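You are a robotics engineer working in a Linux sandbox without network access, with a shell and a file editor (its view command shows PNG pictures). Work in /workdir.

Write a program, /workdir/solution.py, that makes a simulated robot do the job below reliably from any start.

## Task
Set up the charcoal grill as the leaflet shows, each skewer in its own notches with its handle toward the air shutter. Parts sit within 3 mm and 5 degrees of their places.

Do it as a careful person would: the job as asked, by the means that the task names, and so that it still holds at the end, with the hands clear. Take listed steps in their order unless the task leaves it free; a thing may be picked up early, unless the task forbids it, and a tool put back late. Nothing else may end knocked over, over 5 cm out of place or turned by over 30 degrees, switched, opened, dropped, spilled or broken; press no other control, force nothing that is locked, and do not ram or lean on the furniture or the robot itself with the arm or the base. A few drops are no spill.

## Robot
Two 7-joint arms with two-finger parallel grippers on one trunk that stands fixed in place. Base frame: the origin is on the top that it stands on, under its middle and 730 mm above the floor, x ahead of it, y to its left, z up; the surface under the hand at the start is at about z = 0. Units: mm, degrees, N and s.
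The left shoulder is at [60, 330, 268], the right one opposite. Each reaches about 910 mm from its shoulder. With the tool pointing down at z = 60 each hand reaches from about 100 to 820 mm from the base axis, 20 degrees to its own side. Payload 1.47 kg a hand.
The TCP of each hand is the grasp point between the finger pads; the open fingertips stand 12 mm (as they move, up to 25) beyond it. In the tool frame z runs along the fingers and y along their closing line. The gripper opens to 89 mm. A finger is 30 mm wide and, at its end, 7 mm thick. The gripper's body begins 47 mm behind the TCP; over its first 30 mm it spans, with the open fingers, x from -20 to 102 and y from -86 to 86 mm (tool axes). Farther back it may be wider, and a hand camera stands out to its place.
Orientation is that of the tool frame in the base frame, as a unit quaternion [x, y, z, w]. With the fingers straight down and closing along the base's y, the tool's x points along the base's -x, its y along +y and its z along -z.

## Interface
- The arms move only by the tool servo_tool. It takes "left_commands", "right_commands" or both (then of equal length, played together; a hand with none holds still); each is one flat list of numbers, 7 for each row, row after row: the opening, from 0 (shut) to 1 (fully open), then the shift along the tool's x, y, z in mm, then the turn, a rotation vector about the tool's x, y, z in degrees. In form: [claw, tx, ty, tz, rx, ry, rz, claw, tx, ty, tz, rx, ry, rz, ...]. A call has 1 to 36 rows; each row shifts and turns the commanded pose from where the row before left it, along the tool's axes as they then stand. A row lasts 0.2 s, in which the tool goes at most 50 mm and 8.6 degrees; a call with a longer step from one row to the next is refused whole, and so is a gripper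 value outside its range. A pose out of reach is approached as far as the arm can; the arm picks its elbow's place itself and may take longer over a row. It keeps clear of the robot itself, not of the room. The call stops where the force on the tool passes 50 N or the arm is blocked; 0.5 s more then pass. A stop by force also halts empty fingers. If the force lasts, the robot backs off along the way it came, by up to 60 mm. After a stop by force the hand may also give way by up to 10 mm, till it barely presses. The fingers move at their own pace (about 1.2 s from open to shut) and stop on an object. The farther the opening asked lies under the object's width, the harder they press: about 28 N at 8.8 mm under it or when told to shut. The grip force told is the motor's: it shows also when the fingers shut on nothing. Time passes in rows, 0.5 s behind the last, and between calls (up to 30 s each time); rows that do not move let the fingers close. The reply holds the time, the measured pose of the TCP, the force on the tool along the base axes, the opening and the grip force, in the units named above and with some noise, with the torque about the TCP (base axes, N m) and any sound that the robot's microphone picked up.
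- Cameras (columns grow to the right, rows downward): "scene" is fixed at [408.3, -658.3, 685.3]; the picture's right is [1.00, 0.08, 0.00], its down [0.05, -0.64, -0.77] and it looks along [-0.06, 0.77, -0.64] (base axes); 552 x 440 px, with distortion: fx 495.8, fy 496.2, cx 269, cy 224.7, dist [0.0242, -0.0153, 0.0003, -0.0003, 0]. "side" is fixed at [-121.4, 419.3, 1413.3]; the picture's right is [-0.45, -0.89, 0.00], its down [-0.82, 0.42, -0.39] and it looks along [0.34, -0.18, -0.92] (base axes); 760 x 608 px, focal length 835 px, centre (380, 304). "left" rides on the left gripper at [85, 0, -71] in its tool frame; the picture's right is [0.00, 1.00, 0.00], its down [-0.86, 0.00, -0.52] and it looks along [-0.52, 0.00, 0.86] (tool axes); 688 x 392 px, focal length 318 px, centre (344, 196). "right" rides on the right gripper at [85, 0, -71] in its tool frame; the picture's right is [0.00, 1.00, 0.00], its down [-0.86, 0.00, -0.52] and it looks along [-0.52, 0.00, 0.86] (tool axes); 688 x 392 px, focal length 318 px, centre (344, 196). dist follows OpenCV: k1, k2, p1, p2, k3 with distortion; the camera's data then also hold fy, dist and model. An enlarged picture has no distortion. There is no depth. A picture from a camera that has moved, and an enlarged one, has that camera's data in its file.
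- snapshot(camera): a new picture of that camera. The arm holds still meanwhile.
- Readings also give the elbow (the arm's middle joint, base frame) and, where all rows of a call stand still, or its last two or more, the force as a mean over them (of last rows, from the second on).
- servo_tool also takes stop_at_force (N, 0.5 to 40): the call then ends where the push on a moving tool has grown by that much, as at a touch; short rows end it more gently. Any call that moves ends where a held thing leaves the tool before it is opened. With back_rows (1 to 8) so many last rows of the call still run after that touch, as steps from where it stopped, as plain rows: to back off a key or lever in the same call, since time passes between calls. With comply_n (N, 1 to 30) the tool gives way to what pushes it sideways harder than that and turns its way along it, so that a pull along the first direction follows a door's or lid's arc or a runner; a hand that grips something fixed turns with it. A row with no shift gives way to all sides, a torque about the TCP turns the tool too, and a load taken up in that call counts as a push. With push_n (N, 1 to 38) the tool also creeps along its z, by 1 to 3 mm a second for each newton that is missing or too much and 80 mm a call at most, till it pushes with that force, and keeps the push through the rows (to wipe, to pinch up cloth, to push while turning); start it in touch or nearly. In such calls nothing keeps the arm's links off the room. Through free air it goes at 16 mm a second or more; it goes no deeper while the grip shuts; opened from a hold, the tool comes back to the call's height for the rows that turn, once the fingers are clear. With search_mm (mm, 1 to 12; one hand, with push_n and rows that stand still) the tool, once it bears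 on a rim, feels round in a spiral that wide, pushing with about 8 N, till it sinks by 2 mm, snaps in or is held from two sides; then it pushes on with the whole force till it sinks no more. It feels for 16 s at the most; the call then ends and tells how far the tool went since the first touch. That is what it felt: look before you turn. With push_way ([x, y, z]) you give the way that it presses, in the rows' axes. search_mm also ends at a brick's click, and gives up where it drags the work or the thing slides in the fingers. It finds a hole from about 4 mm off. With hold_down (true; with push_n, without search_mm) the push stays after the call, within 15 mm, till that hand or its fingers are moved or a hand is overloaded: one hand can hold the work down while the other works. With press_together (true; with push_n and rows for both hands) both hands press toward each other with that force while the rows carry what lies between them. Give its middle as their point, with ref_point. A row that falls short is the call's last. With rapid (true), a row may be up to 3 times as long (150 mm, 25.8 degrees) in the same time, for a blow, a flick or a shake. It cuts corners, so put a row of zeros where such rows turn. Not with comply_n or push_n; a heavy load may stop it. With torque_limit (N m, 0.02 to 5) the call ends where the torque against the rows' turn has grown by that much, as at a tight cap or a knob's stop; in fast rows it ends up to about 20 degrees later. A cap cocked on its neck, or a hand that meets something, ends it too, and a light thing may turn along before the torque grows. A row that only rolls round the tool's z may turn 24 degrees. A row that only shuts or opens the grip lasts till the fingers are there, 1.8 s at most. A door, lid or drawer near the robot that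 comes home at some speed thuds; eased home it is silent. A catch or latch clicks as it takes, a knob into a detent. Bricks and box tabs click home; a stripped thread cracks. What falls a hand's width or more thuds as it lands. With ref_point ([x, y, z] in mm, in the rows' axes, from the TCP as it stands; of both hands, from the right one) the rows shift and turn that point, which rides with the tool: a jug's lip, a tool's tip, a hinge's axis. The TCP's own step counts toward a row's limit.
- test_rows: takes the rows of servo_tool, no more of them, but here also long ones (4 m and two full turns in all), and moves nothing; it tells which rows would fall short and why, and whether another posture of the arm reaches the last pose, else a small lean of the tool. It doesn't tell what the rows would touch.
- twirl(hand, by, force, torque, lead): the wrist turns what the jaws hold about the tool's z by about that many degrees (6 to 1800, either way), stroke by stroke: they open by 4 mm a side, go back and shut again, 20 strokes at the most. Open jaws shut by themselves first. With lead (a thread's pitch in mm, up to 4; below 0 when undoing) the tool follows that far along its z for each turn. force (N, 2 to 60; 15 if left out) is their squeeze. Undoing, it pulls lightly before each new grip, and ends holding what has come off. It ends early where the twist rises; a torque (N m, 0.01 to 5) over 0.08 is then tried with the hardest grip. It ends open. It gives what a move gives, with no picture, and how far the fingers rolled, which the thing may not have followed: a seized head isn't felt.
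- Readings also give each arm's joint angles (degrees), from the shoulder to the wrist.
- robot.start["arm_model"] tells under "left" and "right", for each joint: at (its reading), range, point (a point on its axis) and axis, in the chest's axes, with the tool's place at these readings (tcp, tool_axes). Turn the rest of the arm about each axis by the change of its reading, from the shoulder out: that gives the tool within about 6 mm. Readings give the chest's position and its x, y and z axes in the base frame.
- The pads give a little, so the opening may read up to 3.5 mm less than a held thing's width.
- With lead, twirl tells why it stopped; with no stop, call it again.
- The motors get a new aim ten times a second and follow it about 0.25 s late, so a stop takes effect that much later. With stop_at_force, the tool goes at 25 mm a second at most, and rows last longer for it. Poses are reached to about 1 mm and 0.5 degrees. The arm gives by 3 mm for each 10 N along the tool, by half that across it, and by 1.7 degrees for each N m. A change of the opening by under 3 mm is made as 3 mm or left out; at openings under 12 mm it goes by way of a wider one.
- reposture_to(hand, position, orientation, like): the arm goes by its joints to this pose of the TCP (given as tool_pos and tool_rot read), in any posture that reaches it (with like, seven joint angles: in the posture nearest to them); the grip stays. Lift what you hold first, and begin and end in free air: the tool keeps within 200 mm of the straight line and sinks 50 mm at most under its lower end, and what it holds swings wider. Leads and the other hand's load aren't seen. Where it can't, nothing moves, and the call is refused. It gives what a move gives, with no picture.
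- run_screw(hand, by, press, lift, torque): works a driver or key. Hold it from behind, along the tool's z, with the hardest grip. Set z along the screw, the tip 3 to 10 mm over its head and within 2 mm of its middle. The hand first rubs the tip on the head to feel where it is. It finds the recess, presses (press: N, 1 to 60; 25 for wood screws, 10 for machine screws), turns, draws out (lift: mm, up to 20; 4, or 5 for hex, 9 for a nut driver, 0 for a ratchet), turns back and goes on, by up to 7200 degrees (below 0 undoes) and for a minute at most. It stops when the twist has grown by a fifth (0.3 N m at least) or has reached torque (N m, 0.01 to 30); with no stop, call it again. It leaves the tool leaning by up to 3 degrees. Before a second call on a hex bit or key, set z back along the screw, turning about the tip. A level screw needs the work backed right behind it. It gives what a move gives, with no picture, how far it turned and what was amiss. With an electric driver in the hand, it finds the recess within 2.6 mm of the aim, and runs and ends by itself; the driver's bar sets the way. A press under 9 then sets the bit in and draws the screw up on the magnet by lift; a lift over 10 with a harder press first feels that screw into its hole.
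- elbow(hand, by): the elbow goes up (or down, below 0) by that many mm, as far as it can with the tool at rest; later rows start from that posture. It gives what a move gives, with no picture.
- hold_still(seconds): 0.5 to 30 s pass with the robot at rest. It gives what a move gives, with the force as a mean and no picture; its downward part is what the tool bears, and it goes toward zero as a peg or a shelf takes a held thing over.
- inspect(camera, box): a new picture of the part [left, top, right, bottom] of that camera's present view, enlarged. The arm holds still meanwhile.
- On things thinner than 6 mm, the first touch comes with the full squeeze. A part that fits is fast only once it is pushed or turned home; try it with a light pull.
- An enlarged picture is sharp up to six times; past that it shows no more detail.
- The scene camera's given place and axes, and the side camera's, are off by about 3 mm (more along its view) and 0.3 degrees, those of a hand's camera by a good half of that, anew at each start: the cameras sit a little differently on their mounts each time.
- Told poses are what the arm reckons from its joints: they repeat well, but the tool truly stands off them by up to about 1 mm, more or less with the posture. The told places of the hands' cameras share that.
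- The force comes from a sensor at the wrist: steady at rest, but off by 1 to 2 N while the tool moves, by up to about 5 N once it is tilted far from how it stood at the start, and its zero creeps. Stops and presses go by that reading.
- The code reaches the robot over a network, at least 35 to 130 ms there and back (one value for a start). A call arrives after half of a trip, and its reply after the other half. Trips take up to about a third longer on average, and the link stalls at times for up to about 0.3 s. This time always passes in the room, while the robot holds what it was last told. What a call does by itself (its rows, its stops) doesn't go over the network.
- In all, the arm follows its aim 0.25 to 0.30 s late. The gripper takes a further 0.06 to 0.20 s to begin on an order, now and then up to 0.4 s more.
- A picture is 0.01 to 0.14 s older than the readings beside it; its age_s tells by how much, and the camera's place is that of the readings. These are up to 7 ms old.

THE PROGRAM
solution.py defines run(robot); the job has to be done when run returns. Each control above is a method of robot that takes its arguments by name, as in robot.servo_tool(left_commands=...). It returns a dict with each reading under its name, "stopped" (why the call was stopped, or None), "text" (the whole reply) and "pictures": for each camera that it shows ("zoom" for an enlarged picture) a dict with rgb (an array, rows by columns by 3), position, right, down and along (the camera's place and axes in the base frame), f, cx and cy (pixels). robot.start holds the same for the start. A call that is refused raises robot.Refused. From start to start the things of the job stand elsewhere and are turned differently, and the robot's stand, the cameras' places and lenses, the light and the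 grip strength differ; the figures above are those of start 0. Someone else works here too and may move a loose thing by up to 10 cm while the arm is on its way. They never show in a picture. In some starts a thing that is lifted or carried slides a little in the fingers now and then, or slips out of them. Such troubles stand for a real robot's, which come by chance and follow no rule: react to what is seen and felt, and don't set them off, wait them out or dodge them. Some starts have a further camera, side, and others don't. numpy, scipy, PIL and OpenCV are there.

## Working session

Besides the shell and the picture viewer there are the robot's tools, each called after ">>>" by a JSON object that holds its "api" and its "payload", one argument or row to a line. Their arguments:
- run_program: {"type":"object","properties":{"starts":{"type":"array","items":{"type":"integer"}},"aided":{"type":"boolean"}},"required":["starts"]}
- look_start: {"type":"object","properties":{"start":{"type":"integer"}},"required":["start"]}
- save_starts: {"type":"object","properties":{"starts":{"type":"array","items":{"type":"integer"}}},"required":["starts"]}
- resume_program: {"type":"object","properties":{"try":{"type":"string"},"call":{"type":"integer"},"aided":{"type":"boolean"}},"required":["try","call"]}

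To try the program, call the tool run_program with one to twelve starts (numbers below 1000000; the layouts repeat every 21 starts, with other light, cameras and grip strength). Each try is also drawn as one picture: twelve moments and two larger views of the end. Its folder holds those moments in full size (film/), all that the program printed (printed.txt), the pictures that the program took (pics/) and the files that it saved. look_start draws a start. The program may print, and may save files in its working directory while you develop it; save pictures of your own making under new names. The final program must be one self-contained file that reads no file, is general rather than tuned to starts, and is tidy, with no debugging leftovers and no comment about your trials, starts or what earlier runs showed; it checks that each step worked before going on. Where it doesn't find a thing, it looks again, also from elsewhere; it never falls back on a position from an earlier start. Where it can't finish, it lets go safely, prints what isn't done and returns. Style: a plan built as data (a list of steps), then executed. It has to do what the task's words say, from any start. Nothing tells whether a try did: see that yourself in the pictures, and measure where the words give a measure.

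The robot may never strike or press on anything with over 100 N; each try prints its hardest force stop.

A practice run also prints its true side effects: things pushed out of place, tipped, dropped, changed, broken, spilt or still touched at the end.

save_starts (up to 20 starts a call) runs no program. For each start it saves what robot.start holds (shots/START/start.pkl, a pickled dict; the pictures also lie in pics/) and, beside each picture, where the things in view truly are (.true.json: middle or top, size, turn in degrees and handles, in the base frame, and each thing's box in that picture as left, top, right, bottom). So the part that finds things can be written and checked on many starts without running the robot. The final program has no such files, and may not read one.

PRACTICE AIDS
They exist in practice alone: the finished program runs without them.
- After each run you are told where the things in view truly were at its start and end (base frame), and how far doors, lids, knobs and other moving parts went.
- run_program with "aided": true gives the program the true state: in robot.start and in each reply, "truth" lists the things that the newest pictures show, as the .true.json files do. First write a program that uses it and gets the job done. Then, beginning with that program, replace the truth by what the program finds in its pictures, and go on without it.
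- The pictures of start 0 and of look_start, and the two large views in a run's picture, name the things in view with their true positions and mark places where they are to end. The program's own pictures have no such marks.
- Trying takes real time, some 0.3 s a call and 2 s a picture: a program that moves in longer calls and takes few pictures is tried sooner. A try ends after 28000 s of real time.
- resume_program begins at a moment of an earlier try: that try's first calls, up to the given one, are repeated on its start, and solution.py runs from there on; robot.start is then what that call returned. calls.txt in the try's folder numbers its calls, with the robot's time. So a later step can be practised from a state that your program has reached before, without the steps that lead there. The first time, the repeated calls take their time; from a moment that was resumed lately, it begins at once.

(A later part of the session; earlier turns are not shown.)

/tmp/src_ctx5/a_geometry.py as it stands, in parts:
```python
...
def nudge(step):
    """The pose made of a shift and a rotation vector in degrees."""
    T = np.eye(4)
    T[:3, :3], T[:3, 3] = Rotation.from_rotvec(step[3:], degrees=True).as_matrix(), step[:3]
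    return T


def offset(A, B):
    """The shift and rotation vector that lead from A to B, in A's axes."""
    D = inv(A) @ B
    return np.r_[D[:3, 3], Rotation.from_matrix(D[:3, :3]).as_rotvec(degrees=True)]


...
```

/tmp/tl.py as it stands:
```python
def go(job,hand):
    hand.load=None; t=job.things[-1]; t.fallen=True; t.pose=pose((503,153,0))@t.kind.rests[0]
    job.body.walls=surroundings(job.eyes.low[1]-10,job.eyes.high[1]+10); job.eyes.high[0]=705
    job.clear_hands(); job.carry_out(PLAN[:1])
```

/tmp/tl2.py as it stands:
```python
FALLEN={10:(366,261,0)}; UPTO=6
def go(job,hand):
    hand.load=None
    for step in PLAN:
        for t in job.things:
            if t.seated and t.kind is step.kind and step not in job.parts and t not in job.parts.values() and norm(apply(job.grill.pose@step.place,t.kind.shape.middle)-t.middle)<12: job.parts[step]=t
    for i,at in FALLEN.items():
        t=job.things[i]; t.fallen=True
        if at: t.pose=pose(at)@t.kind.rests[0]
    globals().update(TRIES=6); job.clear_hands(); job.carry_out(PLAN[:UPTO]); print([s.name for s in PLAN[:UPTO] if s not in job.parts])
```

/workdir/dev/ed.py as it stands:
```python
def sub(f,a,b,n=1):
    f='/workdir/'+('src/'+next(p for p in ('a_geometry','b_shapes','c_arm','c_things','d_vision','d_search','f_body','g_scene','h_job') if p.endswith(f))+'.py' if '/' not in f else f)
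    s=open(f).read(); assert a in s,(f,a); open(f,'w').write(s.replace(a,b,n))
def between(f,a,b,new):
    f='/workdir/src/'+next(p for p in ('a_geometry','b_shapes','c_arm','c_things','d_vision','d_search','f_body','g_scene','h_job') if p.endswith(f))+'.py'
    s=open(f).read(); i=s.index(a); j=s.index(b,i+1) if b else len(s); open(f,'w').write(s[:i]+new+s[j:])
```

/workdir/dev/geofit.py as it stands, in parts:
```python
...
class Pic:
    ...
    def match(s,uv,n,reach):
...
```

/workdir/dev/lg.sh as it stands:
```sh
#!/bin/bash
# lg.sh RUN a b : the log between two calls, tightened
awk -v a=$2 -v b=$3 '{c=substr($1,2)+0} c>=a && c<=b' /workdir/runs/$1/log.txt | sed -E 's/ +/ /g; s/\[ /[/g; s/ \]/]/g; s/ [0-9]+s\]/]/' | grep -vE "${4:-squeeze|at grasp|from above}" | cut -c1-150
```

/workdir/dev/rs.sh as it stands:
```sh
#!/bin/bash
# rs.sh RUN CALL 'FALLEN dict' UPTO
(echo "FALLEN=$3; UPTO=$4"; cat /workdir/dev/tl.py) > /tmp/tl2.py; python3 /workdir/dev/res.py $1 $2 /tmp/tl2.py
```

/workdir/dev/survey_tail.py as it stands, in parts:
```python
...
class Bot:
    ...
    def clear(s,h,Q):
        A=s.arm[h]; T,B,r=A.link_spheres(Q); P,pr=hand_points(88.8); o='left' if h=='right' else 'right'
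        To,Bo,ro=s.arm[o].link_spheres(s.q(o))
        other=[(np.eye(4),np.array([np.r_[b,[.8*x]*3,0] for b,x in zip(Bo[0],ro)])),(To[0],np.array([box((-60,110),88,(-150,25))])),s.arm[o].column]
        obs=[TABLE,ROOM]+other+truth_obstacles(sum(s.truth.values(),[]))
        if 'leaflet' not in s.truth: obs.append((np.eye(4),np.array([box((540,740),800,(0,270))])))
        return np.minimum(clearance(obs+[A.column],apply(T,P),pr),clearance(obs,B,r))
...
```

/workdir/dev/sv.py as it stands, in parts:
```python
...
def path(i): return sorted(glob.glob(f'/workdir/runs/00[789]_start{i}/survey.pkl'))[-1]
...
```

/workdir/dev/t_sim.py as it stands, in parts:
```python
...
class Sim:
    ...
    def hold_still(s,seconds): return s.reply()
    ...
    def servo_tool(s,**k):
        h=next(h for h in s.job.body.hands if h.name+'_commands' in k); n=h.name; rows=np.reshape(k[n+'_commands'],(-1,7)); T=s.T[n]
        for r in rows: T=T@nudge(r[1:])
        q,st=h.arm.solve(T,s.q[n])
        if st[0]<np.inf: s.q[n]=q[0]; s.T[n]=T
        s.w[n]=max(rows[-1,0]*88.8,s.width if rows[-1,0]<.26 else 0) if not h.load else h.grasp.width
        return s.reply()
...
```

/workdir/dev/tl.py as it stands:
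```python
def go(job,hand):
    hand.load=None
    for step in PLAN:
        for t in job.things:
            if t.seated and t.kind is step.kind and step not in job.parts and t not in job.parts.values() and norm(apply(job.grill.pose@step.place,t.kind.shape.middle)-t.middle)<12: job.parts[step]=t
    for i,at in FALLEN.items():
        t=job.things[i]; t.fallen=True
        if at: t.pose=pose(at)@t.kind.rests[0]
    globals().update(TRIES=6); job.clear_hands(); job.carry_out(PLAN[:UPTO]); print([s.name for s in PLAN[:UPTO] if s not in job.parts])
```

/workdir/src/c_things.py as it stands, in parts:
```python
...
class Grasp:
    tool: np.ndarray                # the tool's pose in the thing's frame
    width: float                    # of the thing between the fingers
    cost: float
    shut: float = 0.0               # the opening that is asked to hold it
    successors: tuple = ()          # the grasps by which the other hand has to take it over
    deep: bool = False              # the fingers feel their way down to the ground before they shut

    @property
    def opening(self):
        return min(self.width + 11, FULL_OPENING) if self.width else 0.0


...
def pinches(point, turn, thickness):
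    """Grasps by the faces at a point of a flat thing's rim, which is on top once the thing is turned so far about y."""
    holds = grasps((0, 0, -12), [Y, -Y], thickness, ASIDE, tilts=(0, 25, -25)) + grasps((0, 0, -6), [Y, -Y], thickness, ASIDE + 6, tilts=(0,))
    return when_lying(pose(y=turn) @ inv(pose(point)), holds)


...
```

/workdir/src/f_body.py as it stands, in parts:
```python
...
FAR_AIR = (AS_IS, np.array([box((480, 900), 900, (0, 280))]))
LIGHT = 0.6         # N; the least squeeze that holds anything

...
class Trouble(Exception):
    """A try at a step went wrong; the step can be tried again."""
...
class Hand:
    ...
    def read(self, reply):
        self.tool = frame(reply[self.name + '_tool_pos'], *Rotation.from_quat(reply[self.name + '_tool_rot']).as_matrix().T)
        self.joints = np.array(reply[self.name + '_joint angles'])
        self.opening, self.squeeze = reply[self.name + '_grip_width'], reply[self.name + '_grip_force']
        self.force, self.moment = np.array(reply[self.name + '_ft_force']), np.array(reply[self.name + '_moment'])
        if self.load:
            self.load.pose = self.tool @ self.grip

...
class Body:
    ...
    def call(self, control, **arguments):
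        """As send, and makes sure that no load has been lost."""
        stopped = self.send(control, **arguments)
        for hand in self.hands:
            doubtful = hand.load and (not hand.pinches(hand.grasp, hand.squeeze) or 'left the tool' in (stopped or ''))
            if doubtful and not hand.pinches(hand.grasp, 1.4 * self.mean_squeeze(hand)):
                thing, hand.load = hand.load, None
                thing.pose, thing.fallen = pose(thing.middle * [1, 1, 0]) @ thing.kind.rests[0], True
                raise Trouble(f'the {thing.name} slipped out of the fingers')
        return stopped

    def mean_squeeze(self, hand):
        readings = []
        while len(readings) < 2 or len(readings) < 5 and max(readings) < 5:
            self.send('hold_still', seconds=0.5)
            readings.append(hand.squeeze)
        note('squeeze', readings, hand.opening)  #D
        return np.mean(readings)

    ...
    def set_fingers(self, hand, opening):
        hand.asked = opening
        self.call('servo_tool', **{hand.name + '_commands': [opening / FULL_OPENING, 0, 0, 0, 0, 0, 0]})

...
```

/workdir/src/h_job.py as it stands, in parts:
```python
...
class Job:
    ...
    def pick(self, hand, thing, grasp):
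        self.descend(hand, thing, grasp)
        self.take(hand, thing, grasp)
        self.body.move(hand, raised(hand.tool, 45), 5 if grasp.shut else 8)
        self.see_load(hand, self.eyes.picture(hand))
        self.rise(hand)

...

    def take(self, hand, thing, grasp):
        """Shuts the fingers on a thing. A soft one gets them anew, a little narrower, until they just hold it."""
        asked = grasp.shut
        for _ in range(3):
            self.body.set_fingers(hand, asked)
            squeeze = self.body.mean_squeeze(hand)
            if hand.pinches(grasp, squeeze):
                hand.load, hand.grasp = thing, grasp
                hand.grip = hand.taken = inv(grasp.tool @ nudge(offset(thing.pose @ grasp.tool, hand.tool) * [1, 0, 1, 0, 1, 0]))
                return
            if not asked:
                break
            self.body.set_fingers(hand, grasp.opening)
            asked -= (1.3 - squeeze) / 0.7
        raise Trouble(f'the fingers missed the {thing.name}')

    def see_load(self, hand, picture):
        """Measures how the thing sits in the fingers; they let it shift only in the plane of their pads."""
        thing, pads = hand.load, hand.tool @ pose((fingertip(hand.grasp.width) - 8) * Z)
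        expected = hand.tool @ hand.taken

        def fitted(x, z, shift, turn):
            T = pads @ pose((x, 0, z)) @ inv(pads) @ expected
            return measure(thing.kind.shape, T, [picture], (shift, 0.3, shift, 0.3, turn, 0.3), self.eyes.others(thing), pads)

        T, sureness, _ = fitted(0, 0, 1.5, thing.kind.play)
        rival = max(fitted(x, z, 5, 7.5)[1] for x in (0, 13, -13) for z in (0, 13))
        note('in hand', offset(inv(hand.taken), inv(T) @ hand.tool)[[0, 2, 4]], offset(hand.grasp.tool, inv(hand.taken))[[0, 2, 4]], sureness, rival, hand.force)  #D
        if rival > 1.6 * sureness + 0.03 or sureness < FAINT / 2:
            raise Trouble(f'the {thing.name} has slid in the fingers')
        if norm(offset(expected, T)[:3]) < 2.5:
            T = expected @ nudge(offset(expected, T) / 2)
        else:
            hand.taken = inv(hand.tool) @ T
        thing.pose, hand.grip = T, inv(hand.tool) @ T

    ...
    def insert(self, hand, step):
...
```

```bash
cd /workdir; cat > dev/t_soft.py <<'E'
import re,glob,sys,os
for d in sorted(glob.glob('/workdir/runs/*_start*')):
    if not os.path.exists(d+'/replies.txt') or (len(sys.argv)>1 and os.path.basename(d)<sys.argv[1]): continue
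    L=open(d+'/replies.txt').read().split('\n'); prev={}
    for i,l in enumerate(L):
        m=re.match(r"(\d+) servo_tool \{'(left|right)_commands': \((\d+), \[([\d.]+),",l)
        if not m: continue
        h=m.group(2); a=float(m.group(4)); g=lambda l,k: float(re.search(h+'_'+k+r': ([-\d.]+)',l).group(1)); c=lambda l: float(re.search(r'clock: ([\d.]+)',l).group(1))
        if .2<a<.3 and a<prev.get(h,1)-.005 and prev.get(h,1)<.43:
            print(os.path.basename(d),m.group(1),h,a,'dt %.1f'%(c(l)-c(L[i-1])),'|',' '.join(f"{g(x,'grip_width')}/{g(x,'grip_force')}" for x in L[i-1:i+5] if x))
        prev[h]=a
E
dev/py dev/t_soft.py
```

```text
014_start3 482 right 0.29 dt 2.5 | 37.2/0.1 26.1/0.0 26.1/0.0 37.2/0.1 37.2/0.1 25.2/0.0
014_start3 486 right 0.28 dt 2.3 | 37.2/0.1 25.2/0.0 25.2/0.0 37.2/0.1 37.2/0.0 24.9/0.5
014_start3 490 right 0.28 dt 2.3 | 37.2/0.0 24.9/0.5 24.3/0.9 37.5/0.1 37.5/0.0 24.9/1.1
014_start3 494 right 0.27 dt 2.4 | 37.5/0.0 24.9/1.1 24.9/1.2 36.9/0.1 36.9/0.1 36.9/0.2
014_start3 501 right 0.26 dt 3.0 | 36.9/0.0 24.0/0.3 24.0/0.4 36.9/0.2 36.9/0.1 23.1/0.6
014_start3 505 right 0.26 dt 2.7 | 36.9/0.1 23.1/0.6 23.1/1.3 37.2/0.1 37.2/0.1 37.2/0.1
014_start3 512 right 0.25 dt 2.4 | 37.2/0.2 22.8/1.0 22.8/1.1 36.9/0.0 36.9/0.1 22.5/1.1
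014_start3 516 right 0.25 dt 2.4 | 36.9/0.1 22.5/1.1 22.5/0.9 37.2/0.0 37.2/0.1 37.2/0.0
014_start3 523 right 0.24 dt 1.9 | 37.2/0.0 21.3/0.2
015_start3 482 right 0.25 dt 7.6 | 37.2/0.1 22.8/1.8 22.8/1.6 36.9/0.1 36.9/0.0 36.9/0.1
015_start3 489 right 0.24 dt 6.8 | 36.9/0.0 22.5/2.7 22.5/2.4 37.2/0.0 37.2/0.0 37.2/0.1
015_start3 496 right 0.24 dt 6.8 | 37.2/0.0 22.5/2.4 22.5/2.6 37.2/0.0 37.2/0.1 37.2/0.0
015_start3 503 right 0.23 dt 7.2 | 37.2/0.0 21.3/4.6 21.3/4.3 37.2/0.0 37.2/0.0 36.9/0.1
015_start3 510 right 0.23 dt 7.4 | 36.9/0.0 21.3/4.2 21.3/4.3 37.2/0.0 37.2/0.1 37.2/0.1
015_start3 517 right 0.21 dt 7.4 | 36.9/0.0 20.7/4.6 20.7/5.1 36.9/0.1 36.9/0.1 36.9/0.1
016_start0 532 right 0.23 dt 1.1 | 35.5/0.2 21.5/4.0 21.5/4.1 21.5/3.9 21.5/3.9 21.5/4.3
016_start12 534 right 0.23 dt 1.2 | 36.0/0.1 19.2/12.8 20.4/0.0 32.4/0.1 32.4/0.2 88.8/0.1
016_start12 695 left 0.23 dt 1.2 | 36.4/0.0 19.6/0.0 19.6/0.1 31.6/0.1 31.6/0.2 88.8/0.0
016_start12 787 right 0.23 dt 1.0 | 35.6/0.1 19.6/0.3 19.6/0.1 31.6/0.0 31.6/0.1 88.8/0.1
026_start12 531 right 0.26 dt 1.2 | 36.0/0.1 23.1/0.0 23.1/0.0 23.1/0.7 23.7/1.5 24.1/1.4
026_start12 543 right 0.26 dt 1.2 | 36.4/0.0 23.1/0.0 23.7/0.2 23.7/0.3 24.1/1.4 24.1/1.4
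026_start12 555 right 0.26 dt 1.2 | 35.6/0.0 22.8/0.1 22.8/0.0 22.8/0.1 23.1/1.2 23.7/2.3
026_start12 567 right 0.26 dt 1.2 | 36.4/0.1 23.1/0.1 23.1/0.1 23.7/0.2 23.7/0.4 24.1/1.1
026_start12 579 right 0.25 dt 1.2 | 35.6/0.1 22.8/0.1 22.8/0.0 22.8/0.1 22.8/0.0 22.8/0.2
026_start12 591 right 0.25 dt 1.2 | 35.6/0.1 22.8/0.0 22.8/0.0 22.8/0.1 22.8/0.0 22.8/0.1
026_start12 603 right 0.25 dt 1.2 | 35.6/0.0 21.6/0.1 21.6/0.0 21.6/0.1 21.6/0.0 21.6/0.1
026_start12 615 right 0.25 dt 1.2 | 35.6/0.1 21.6/0.0 21.6/0.1 21.6/0.0 21.6/0.1 21.6/0.1
026_start12 627 right 0.25 dt 1.2 | 35.6/0.1 21.6/0.0 21.6/0.0 21.6/0.1 21.6/0.2 21.6/0.1
026_start12 639 right 0.25 dt 1.2 | 35.6/0.2 21.6/0.0 21.6/0.1 21.6/0.0 21.6/0.0 21.6/0.1
032_start100 536 right 0.26 dt 1.5 | 36.8/0.1 24.1/2.7 24.1/2.0 24.1/2.8 24.1/2.7 24.1/3.3
032_start100 570 right 0.26 dt 1.2 | 36.0/0.1 23.4/0.7 23.4/1.2 23.4/1.8 23.4/1.2 23.4/1.2
032_start101 629 left 0.26 dt 1.1 | 36.5/0.0 22.1/9.1 23.7/0.1 23.7/0.3 23.7/0.4 23.7/1.2
032_start101 636 left 0.25 dt 1.3 | 35.5/0.0 22.1/1.5 22.1/1.8 22.1/1.1 22.1/1.3 22.1/1.7
032_start103 665 right 0.26 dt 1.3 | 36.0/0.1 23.2/1.4 23.6/0.9 23.6/1.5 23.6/1.3 23.6/1.2
034_start21 1142 right 0.26 dt 1.2 | 35.6/0.0 23.2/1.5 23.2/1.6 23.2/2.0 23.2/1.4 23.2/1.0
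034_start21 1191 left 0.26 dt 1.8 | 36.0/0.0 22.4/9.5 22.8/0.1 22.8/0.0 22.8/0.1 22.8/0.1
034_start21 1198 left 0.24 dt 1.3 | 35.6/0.0 21.2/1.2 21.2/1.3 21.2/1.6 21.2/1.6 21.2/1.3
034_start22 1111 right 0.26 dt 1.8 | 36.5/0.1 22.7/9.4 23.2/0.0 23.7/0.7 23.7/0.7 23.7/0.3
034_start22 1118 right 0.24 dt 1.2 | 36.5/0.1 22.1/1.3 22.1/1.3 22.1/1.1 22.1/0.9 22.1/0.9
034_start22 1170 left 0.26 dt 1.0 | 36.0/0.0 24.0/2.1 24.0/1.7 24.0/1.7 24.0/1.7 24.0/1.7
034_start22 1204 left 0.26 dt 1.0 | 36.0/0.0 23.2/1.0 23.7/1.2 23.2/1.4 23.2/1.1 23.7/1.5
042_start27 1800 left 0.26 dt 1.9 | 36.1/0.1 24.4/2.9 25.5/0.1 22.8/0.0 22.8/0.1 22.8/0.1
042_start27 1807 left 0.24 dt 1.3 | 36.1/0.1 21.6/1.4 21.6/0.9 21.6/1.3 21.6/1.7 21.6/1.5
042_start27 1851 right 0.26 dt 1.8 | 36.3/0.1 23.2/1.6 23.2/1.3 23.2/0.9 23.2/0.7 23.2/1.0
042_start28 1023 left 0.26 dt 1.1 | 36.0/0.1 23.8/1.0 23.8/1.3 23.8/1.0 23.8/1.5 23.8/1.1
042_start28 1068 right 0.26 dt 1.0 | 36.4/0.1 22.0/9.9 22.7/0.1 22.7/0.5 22.7/0.2 22.7/0.3
042_start28 1075 right 0.24 dt 1.9 | 36.0/0.0 22.0/0.0 22.0/0.0 22.0/0.0 22.0/0.0 22.0/0.0
042_start28 1082 right 0.22 dt 1.9 | 36.0/0.1 20.9/1.6 22.3/0.0 19.4/0.3 19.4/0.0 19.4/0.3
042_start28 1118 left 0.26 dt 1.2 | 36.4/0.0 23.0/0.1 23.0/0.0 23.0/0.1 23.0/0.1 23.0/0.1
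042_start28 1125 left 0.24 dt 1.2 | 36.4/0.1 21.2/0.1 21.2/0.0 21.2/0.2 21.2/0.1 21.2/0.1
042_start28 1132 left 0.22 dt 1.2 | 36.4/0.1 19.4/0.6 19.4/0.2 19.4/1.2 19.4/0.5 19.4/0.9
042_start30 1042 left 0.26 dt 1.8 | 36.3/0.1 23.2/1.0 23.2/0.9 23.2/1.1 23.2/0.7 23.2/1.7
```

```bash
cd /workdir; cat > dev/soft.py <<'E'
"""soft.py HAND 'python using go(mm..), wait(n), shift(x,y,z)' : a bare closing experiment as solution.py"""
import sys
open('/workdir/solution.py','w').write(f'''
def run(robot):
    H='{sys.argv[1]}'; out=[]
    def show(tag,r): out.append(f"{{tag}}{{r[H+'_grip_width']}}/{{r[H+'_grip_force']}}"+('!' if r['stopped'] else '')); state['t']=r['clock']
    state=dict(w=36,t=0)
    def go(*ws,**k):
        state['w']=ws[-1]; print(' '.join(out)); out.clear()
        show(f'[{{ws[0]}}..{{ws[-1]}}] ',robot.servo_tool(**{{H+'_commands':[v for w in ws for v in (w/88.8,0,0,0,0,0,0)]}},**k))
    def wait(n):
        for _ in range(n): show('',robot.hold_still(seconds=0.5))
    def shift(x,y,z,n=4): show('shift ',robot.servo_tool(**{{H+'_commands':[state['w']/88.8,x/n,y/n,z/n,0,0,0]*n}}))
    exec({sys.argv[2]!r},dict(go=go,wait=wait,shift=shift))
    print(' '.join(out))
''')
E
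python3 dev/soft.py right "go(28);wait(1);go(25);wait(4);go(30);go(24.5);wait(4);go(30);go(24);wait(4);go(30);go(23.5);wait(4);go(30);go(23);wait(5);go(30);go(24);wait(4);go(36)"
```

```text
(no output)
```

>>> {"api": "resume_program", "payload": {
  "try": "042_start28",
  "call": 1067
}}

```text
start 28: the program ran to its end; ended at 1869 s after 39 calls; force stops 5, the hardest at 95 N; side effects: grill coal1 was dropped, not set down; grill rail0 was dropped, not set down; grill shutter was dropped, not set down; grill rail1 was dropped, not set down; grill grate was dropped, not set down; picture: runs/046_start28/film.png
truly, at the start (base frame, mm): clay table grill middle [244.0, 192.0, 62.0], turned -99.0 degrees; iron fire grate middle [146.0, 518.0, 16.0], turned 63.0 degrees; air shutter middle [502.0, 17.0, 4.0], turned -158.0 degrees; notched rail middle [334.0, 515.0, 20.0], turned -81.0 degrees; charcoal stick middle [449.0, -132.0, 13.0], turned 28.0 degrees; notched rail middle [382.0, 522.0, 20.0], turned -81.0 degrees; charcoal stick middle [490.0, -54.0, 13.0], turned -164.0 degrees; chicken skewer middle [229.0, -85.0, 21.0], turned -79.0 degrees; pepper skewer middle [191.0, -219.0, 21.0], turned 91.0 degrees; meatball skewer middle [465.0, 162.0, 13.0], turned -74.0 degrees; shutter stand middle [395.0, -35.0, 20.0], turned -90.0 degrees; skewer plate middle [232.0, -158.0, 5.0], turned -93.0 degrees
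truly, at the end (base frame, mm): clay table grill middle [244.0, 192.0, 62.0], turned -99.0 degrees; iron fire grate middle [249.0, 192.0, 82.0], turned -99.0 degrees; air shutter middle [167.0, 204.0, 60.0], turned -99.0 degrees; notched rail middle [305.0, 183.0, 124.0], turned 81.0 degrees; charcoal stick middle [238.0, 132.0, 84.0], turned 81.0 degrees; notched rail middle [190.0, 201.0, 124.0], turned -99.0 degrees; charcoal stick middle [258.0, 252.0, 84.0], turned -99.0 degrees; chicken skewer middle [245.0, 258.0, 129.0], turned 81.0 degrees; pepper skewer middle [234.0, 194.0, 129.0], turned 14.0 degrees; meatball skewer middle [426.0, 171.0, 13.0], turned 105.0 degrees; shutter stand middle [394.0, -37.0, 20.0], turned -92.0 degrees; leaflet middle [543.0, 495.0, 133.0], turned -92.0 degrees; rail holder middle [358.0, 518.0, 9.0], turned -80.0 degrees; skewer plate middle [232.0, -158.0, 5.0], turned -93.0 degrees

[28..28] 28.4/0.0 28.4/0.0
[25..25] 25.2/0.1 25.2/0.0 25.2/0.0 25.2/0.0 25.2/0.0
[30..30] 30.2/0.1
[24.5..24.5] 24.8/1.0 24.8/1.3 24.8/0.5 24.8/0.9 24.8/1.1
[30..30] 29.5/0.1
[24..24] 24.1/1.0 24.1/1.0 24.1/1.4 24.1/0.9 24.1/1.0
[30..30] 29.9/0.1
[23.5..23.5] 22.0/10.5 23.8/0.0 23.8/0.1 23.8/0.1 23.8/0.2
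[30..30] 30.2/0.0
[23..23] 23.8/0.1 23.8/0.1 23.8/0.1 23.8/0.0 23.8/0.1 23.8/0.0
[30..30] 30.2/0.1
[24..24] 24.5/0.1 24.5/0.0 24.5/0.1 24.5/0.0 24.5/0.0
[36..36] 36.4/0.0
```

```bash
cd /workdir; cat > /tmp/e.py <<'E'
import sys; sys.path.insert(0,'/workdir/dev')
from ed import *
between('job','''    def take(self''','''    def see_load''','''    def take(self, hand, thing, grasp):
        """Shuts the fingers on a thing.

        Jaws that stall press hard, so a soft thing gets them anew, half a millimetre narrower each time, until they just hold it."""
        for asked in np.arange(grasp.width, grasp.width - 6, -0.5) if grasp.soft else [0]:
            if hand.asked < asked + 5:
                self.body.set_fingers(hand, asked + 6)
            self.body.set_fingers(hand, asked)
            if hand.pinches(grasp, self.body.mean_squeeze(hand)):
                hand.load, hand.grasp = thing, grasp
                hand.grip = hand.taken = inv(grasp.tool @ nudge(offset(thing.pose @ grasp.tool, hand.tool) * [1, 0, 1, 0, 1, 0]))
                return
        raise Trouble(f'the fingers missed the {thing.name}')

''')
sub('job','5 if grasp.shut else 8','5 if grasp.soft else 8')
sub('things','''    shut: float = 0.0               # the opening that is asked to hold it
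''','''    soft: bool = False              # it must be held lightly
''')
sub('things','shut=23','soft=True')
sub('body','1.4 * self.mean_squeeze(hand)','2.6 * self.mean_squeeze(hand)')
sub('body','LIGHT = 0.6 ','LIGHT = 0.7 ')
E
dev/py /tmp/e.py; grep -n "\.shut\|shut=" src/* dev/*.py; dev/rs.sh 042_start28 1050 '{8:(434,172,0)}' 9
```

```text
2112 lines
call 1050
```

>>> {"api": "resume_program", "payload": {
  "try": "042_start28",
  "call": 1050
}}

```text
start 28: the program ran to its end; ended at 1898 s after 73 calls; force stops 5, the hardest at 95 N; side effects: grill coal1 was dropped, not set down; grill rail1 was dropped, not set down; grill shutter was dropped, not set down; grill rail0 was dropped, not set down; grill grate was dropped, not set down; picture: runs/047_start28/film.png
truly, at the start (base frame, mm): clay table grill middle [244.0, 192.0, 62.0], turned -99.0 degrees; iron fire grate middle [146.0, 518.0, 16.0], turned 63.0 degrees; air shutter middle [502.0, 17.0, 4.0], turned -158.0 degrees; notched rail middle [334.0, 515.0, 20.0], turned -81.0 degrees; charcoal stick middle [449.0, -132.0, 13.0], turned 28.0 degrees; notched rail middle [382.0, 522.0, 20.0], turned -81.0 degrees; charcoal stick middle [490.0, -54.0, 13.0], turned -164.0 degrees; chicken skewer middle [229.0, -85.0, 21.0], turned -79.0 degrees; pepper skewer middle [191.0, -219.0, 21.0], turned 91.0 degrees; meatball skewer middle [465.0, 162.0, 13.0], turned -74.0 degrees; shutter stand middle [395.0, -35.0, 20.0], turned -90.0 degrees; skewer plate middle [232.0, -158.0, 5.0], turned -93.0 degrees
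truly, at the end (base frame, mm): clay table grill middle [244.0, 192.0, 62.0], turned -99.0 degrees; iron fire grate middle [249.0, 192.0, 82.0], turned -99.0 degrees; air shutter middle [167.0, 204.0, 60.0], turned -99.0 degrees; notched rail middle [305.0, 183.0, 124.0], turned 81.0 degrees; charcoal stick middle [238.0, 132.0, 84.0], turned 81.0 degrees; notched rail middle [190.0, 201.0, 124.0], turned -99.0 degrees; charcoal stick middle [258.0, 252.0, 84.0], turned -99.0 degrees; chicken skewer middle [245.0, 258.0, 129.0], turned 81.0 degrees; pepper skewer middle [234.0, 194.0, 129.0], turned -9.0 degrees; meatball skewer middle [224.0, 130.0, 129.0], turned 171.0 degrees; shutter stand middle [394.0, -37.0, 20.0], turned -92.0 degrees; skewer plate middle [232.0, -158.0, 5.0], turned -93.0 degrees
[]
```

```bash
cd /workdir; dev/lg.sh 047_start28 0 5000 "still" | head -70
```

```text
[1058] seen meatball skewer [439.5 174.1 12.6] -75.8 up [-0. -0. 1.] 0.3
[1058] choose meatball skewer right 50 0 cost 0.0 pick [0. 0.] put [0. 0.]
[1070] from above [-0.52 -0.34 0.07 0.2 -0. -0.]
[1074] before grasp [-0.16 -0.35 0.15 -0.31 0. 0.07] 0.26
[1079] at grasp [-0.47 -0.83 0.64 -0.09 0.17 0.25] [0.4 0. 0.]
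[1085] squeeze [0.0, 0.0, 0.1, 0.0, 0.0] 25.2
[1092] squeeze [0.9, 1.3, 0.4, 1.4, 1.0] 24.8
[1095] in hand [-0.55 -0.09 0.5] [-0.44 -0.16 0.17] 0.26 0.27 [0.3 -0.3 -0.3]
[1102] squeeze [1.1, 1.0, 0.8, 0.7, 0.9] 24.8
[1108] squeeze [1.0, 0.9, 0.9, 1.0, 0.9] 24.8
[1109] in hand [-0.35 -0.1 0.23] [-0.44 -0.16 0.17] 0.18 0.18 [0.1 -0.2 -0.4]
[1109] grill [-0.01 -0.11 -0.28 0.05 -0. 0.04] 0.24
[1112] in hand [-0.36 -0.07 0.24] [-0.44 -0.16 0.17] 0.16 0.17 [0.1 -0.3 -0.1]
[1112] grill [-0.03 -0.21 -0.14 0.05 -0.01 -0.07] 0.21
[1113] entry [0.09 -0.14 0.31 -0.15 0.05 -0.19] [0.2 -0.4 -0.3] [0.06 0.03 0.02]
[1114] lowered [-0.23 0.09 -2.08 0.2 -0.04 0.15] [0.1 -0.1 1.3] [0.05 0.06 0.02]
[1123] PLACED meatball skewer into the right notches [-0.18 -0.87 -0.68 -0.46 -0.01 0.11] 0.31 1.0
[1123] cpu 25.46
```

```bash
cd /workdir; ls; ls src dev; wc -l src/*; cat dev/build.py
```

```text
dev
pics
runs
shots
solution.py
src
start0
v
dev:
a.py
base.py
build.py
cs.sh
drop.py
ed.py
g1.py
g_fing.py
g_grill.py
g_parts.py
geofit.py
grillpar.pkl
hooks.py
k.py
k0.py
known.pkl
leaf.py
leaf2.py
lg.sh
lib.py
mk_known.py
mont.py
mounts.pkl
ov.py
py
res.py
rp.py
rs.sh
sm.sh
soft.py
survey_tail.py
sv.py
t0.py
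t1.py
t2.py
t3.py
t4.py
t5.py
t_back.py
t_coal.py
t_edge.py
t_edge2.py
t_fall.py
t_find.py
t_hand.py
t_load.py
t_pick.py
t_plan.py
t_rank.py
t_sim.py
t_slide.py
t_soft.py
tl.py
tr.py
x1.py
x2.py
x3.py

src:
a_geometry.py
b_shapes.py
c_arm.py
c_things.py
d_search.py
d_vision.py
f_body.py
g_scene.py
h_job.py
   122 src/a_geometry.py
   117 src/b_shapes.py
   121 src/c_arm.py
   231 src/c_things.py
   296 src/d_search.py
   213 src/d_vision.py
   242 src/f_body.py
   193 src/g_scene.py
   523 src/h_job.py
  2058 total
import sys,re
parts=['a_geometry','b_shapes','c_arm','c_things','d_vision','d_search','f_body','g_scene','h_job']
s=''.join(open(f'/workdir/src/{p}.py').read() for p in parts)
if 'final' in sys.argv:
    s=''.join(l for l in s.splitlines(True) if not l.rstrip().endswith('#D'))
else:
    s+=open('/workdir/dev/hooks.py').read()
    for a in sys.argv[1:]: s+='\n'+open(a).read()
compile(s,'solution.py','exec'); open('/workdir/solution.py','w').write(s); print(len(s.splitlines()),'lines')
```

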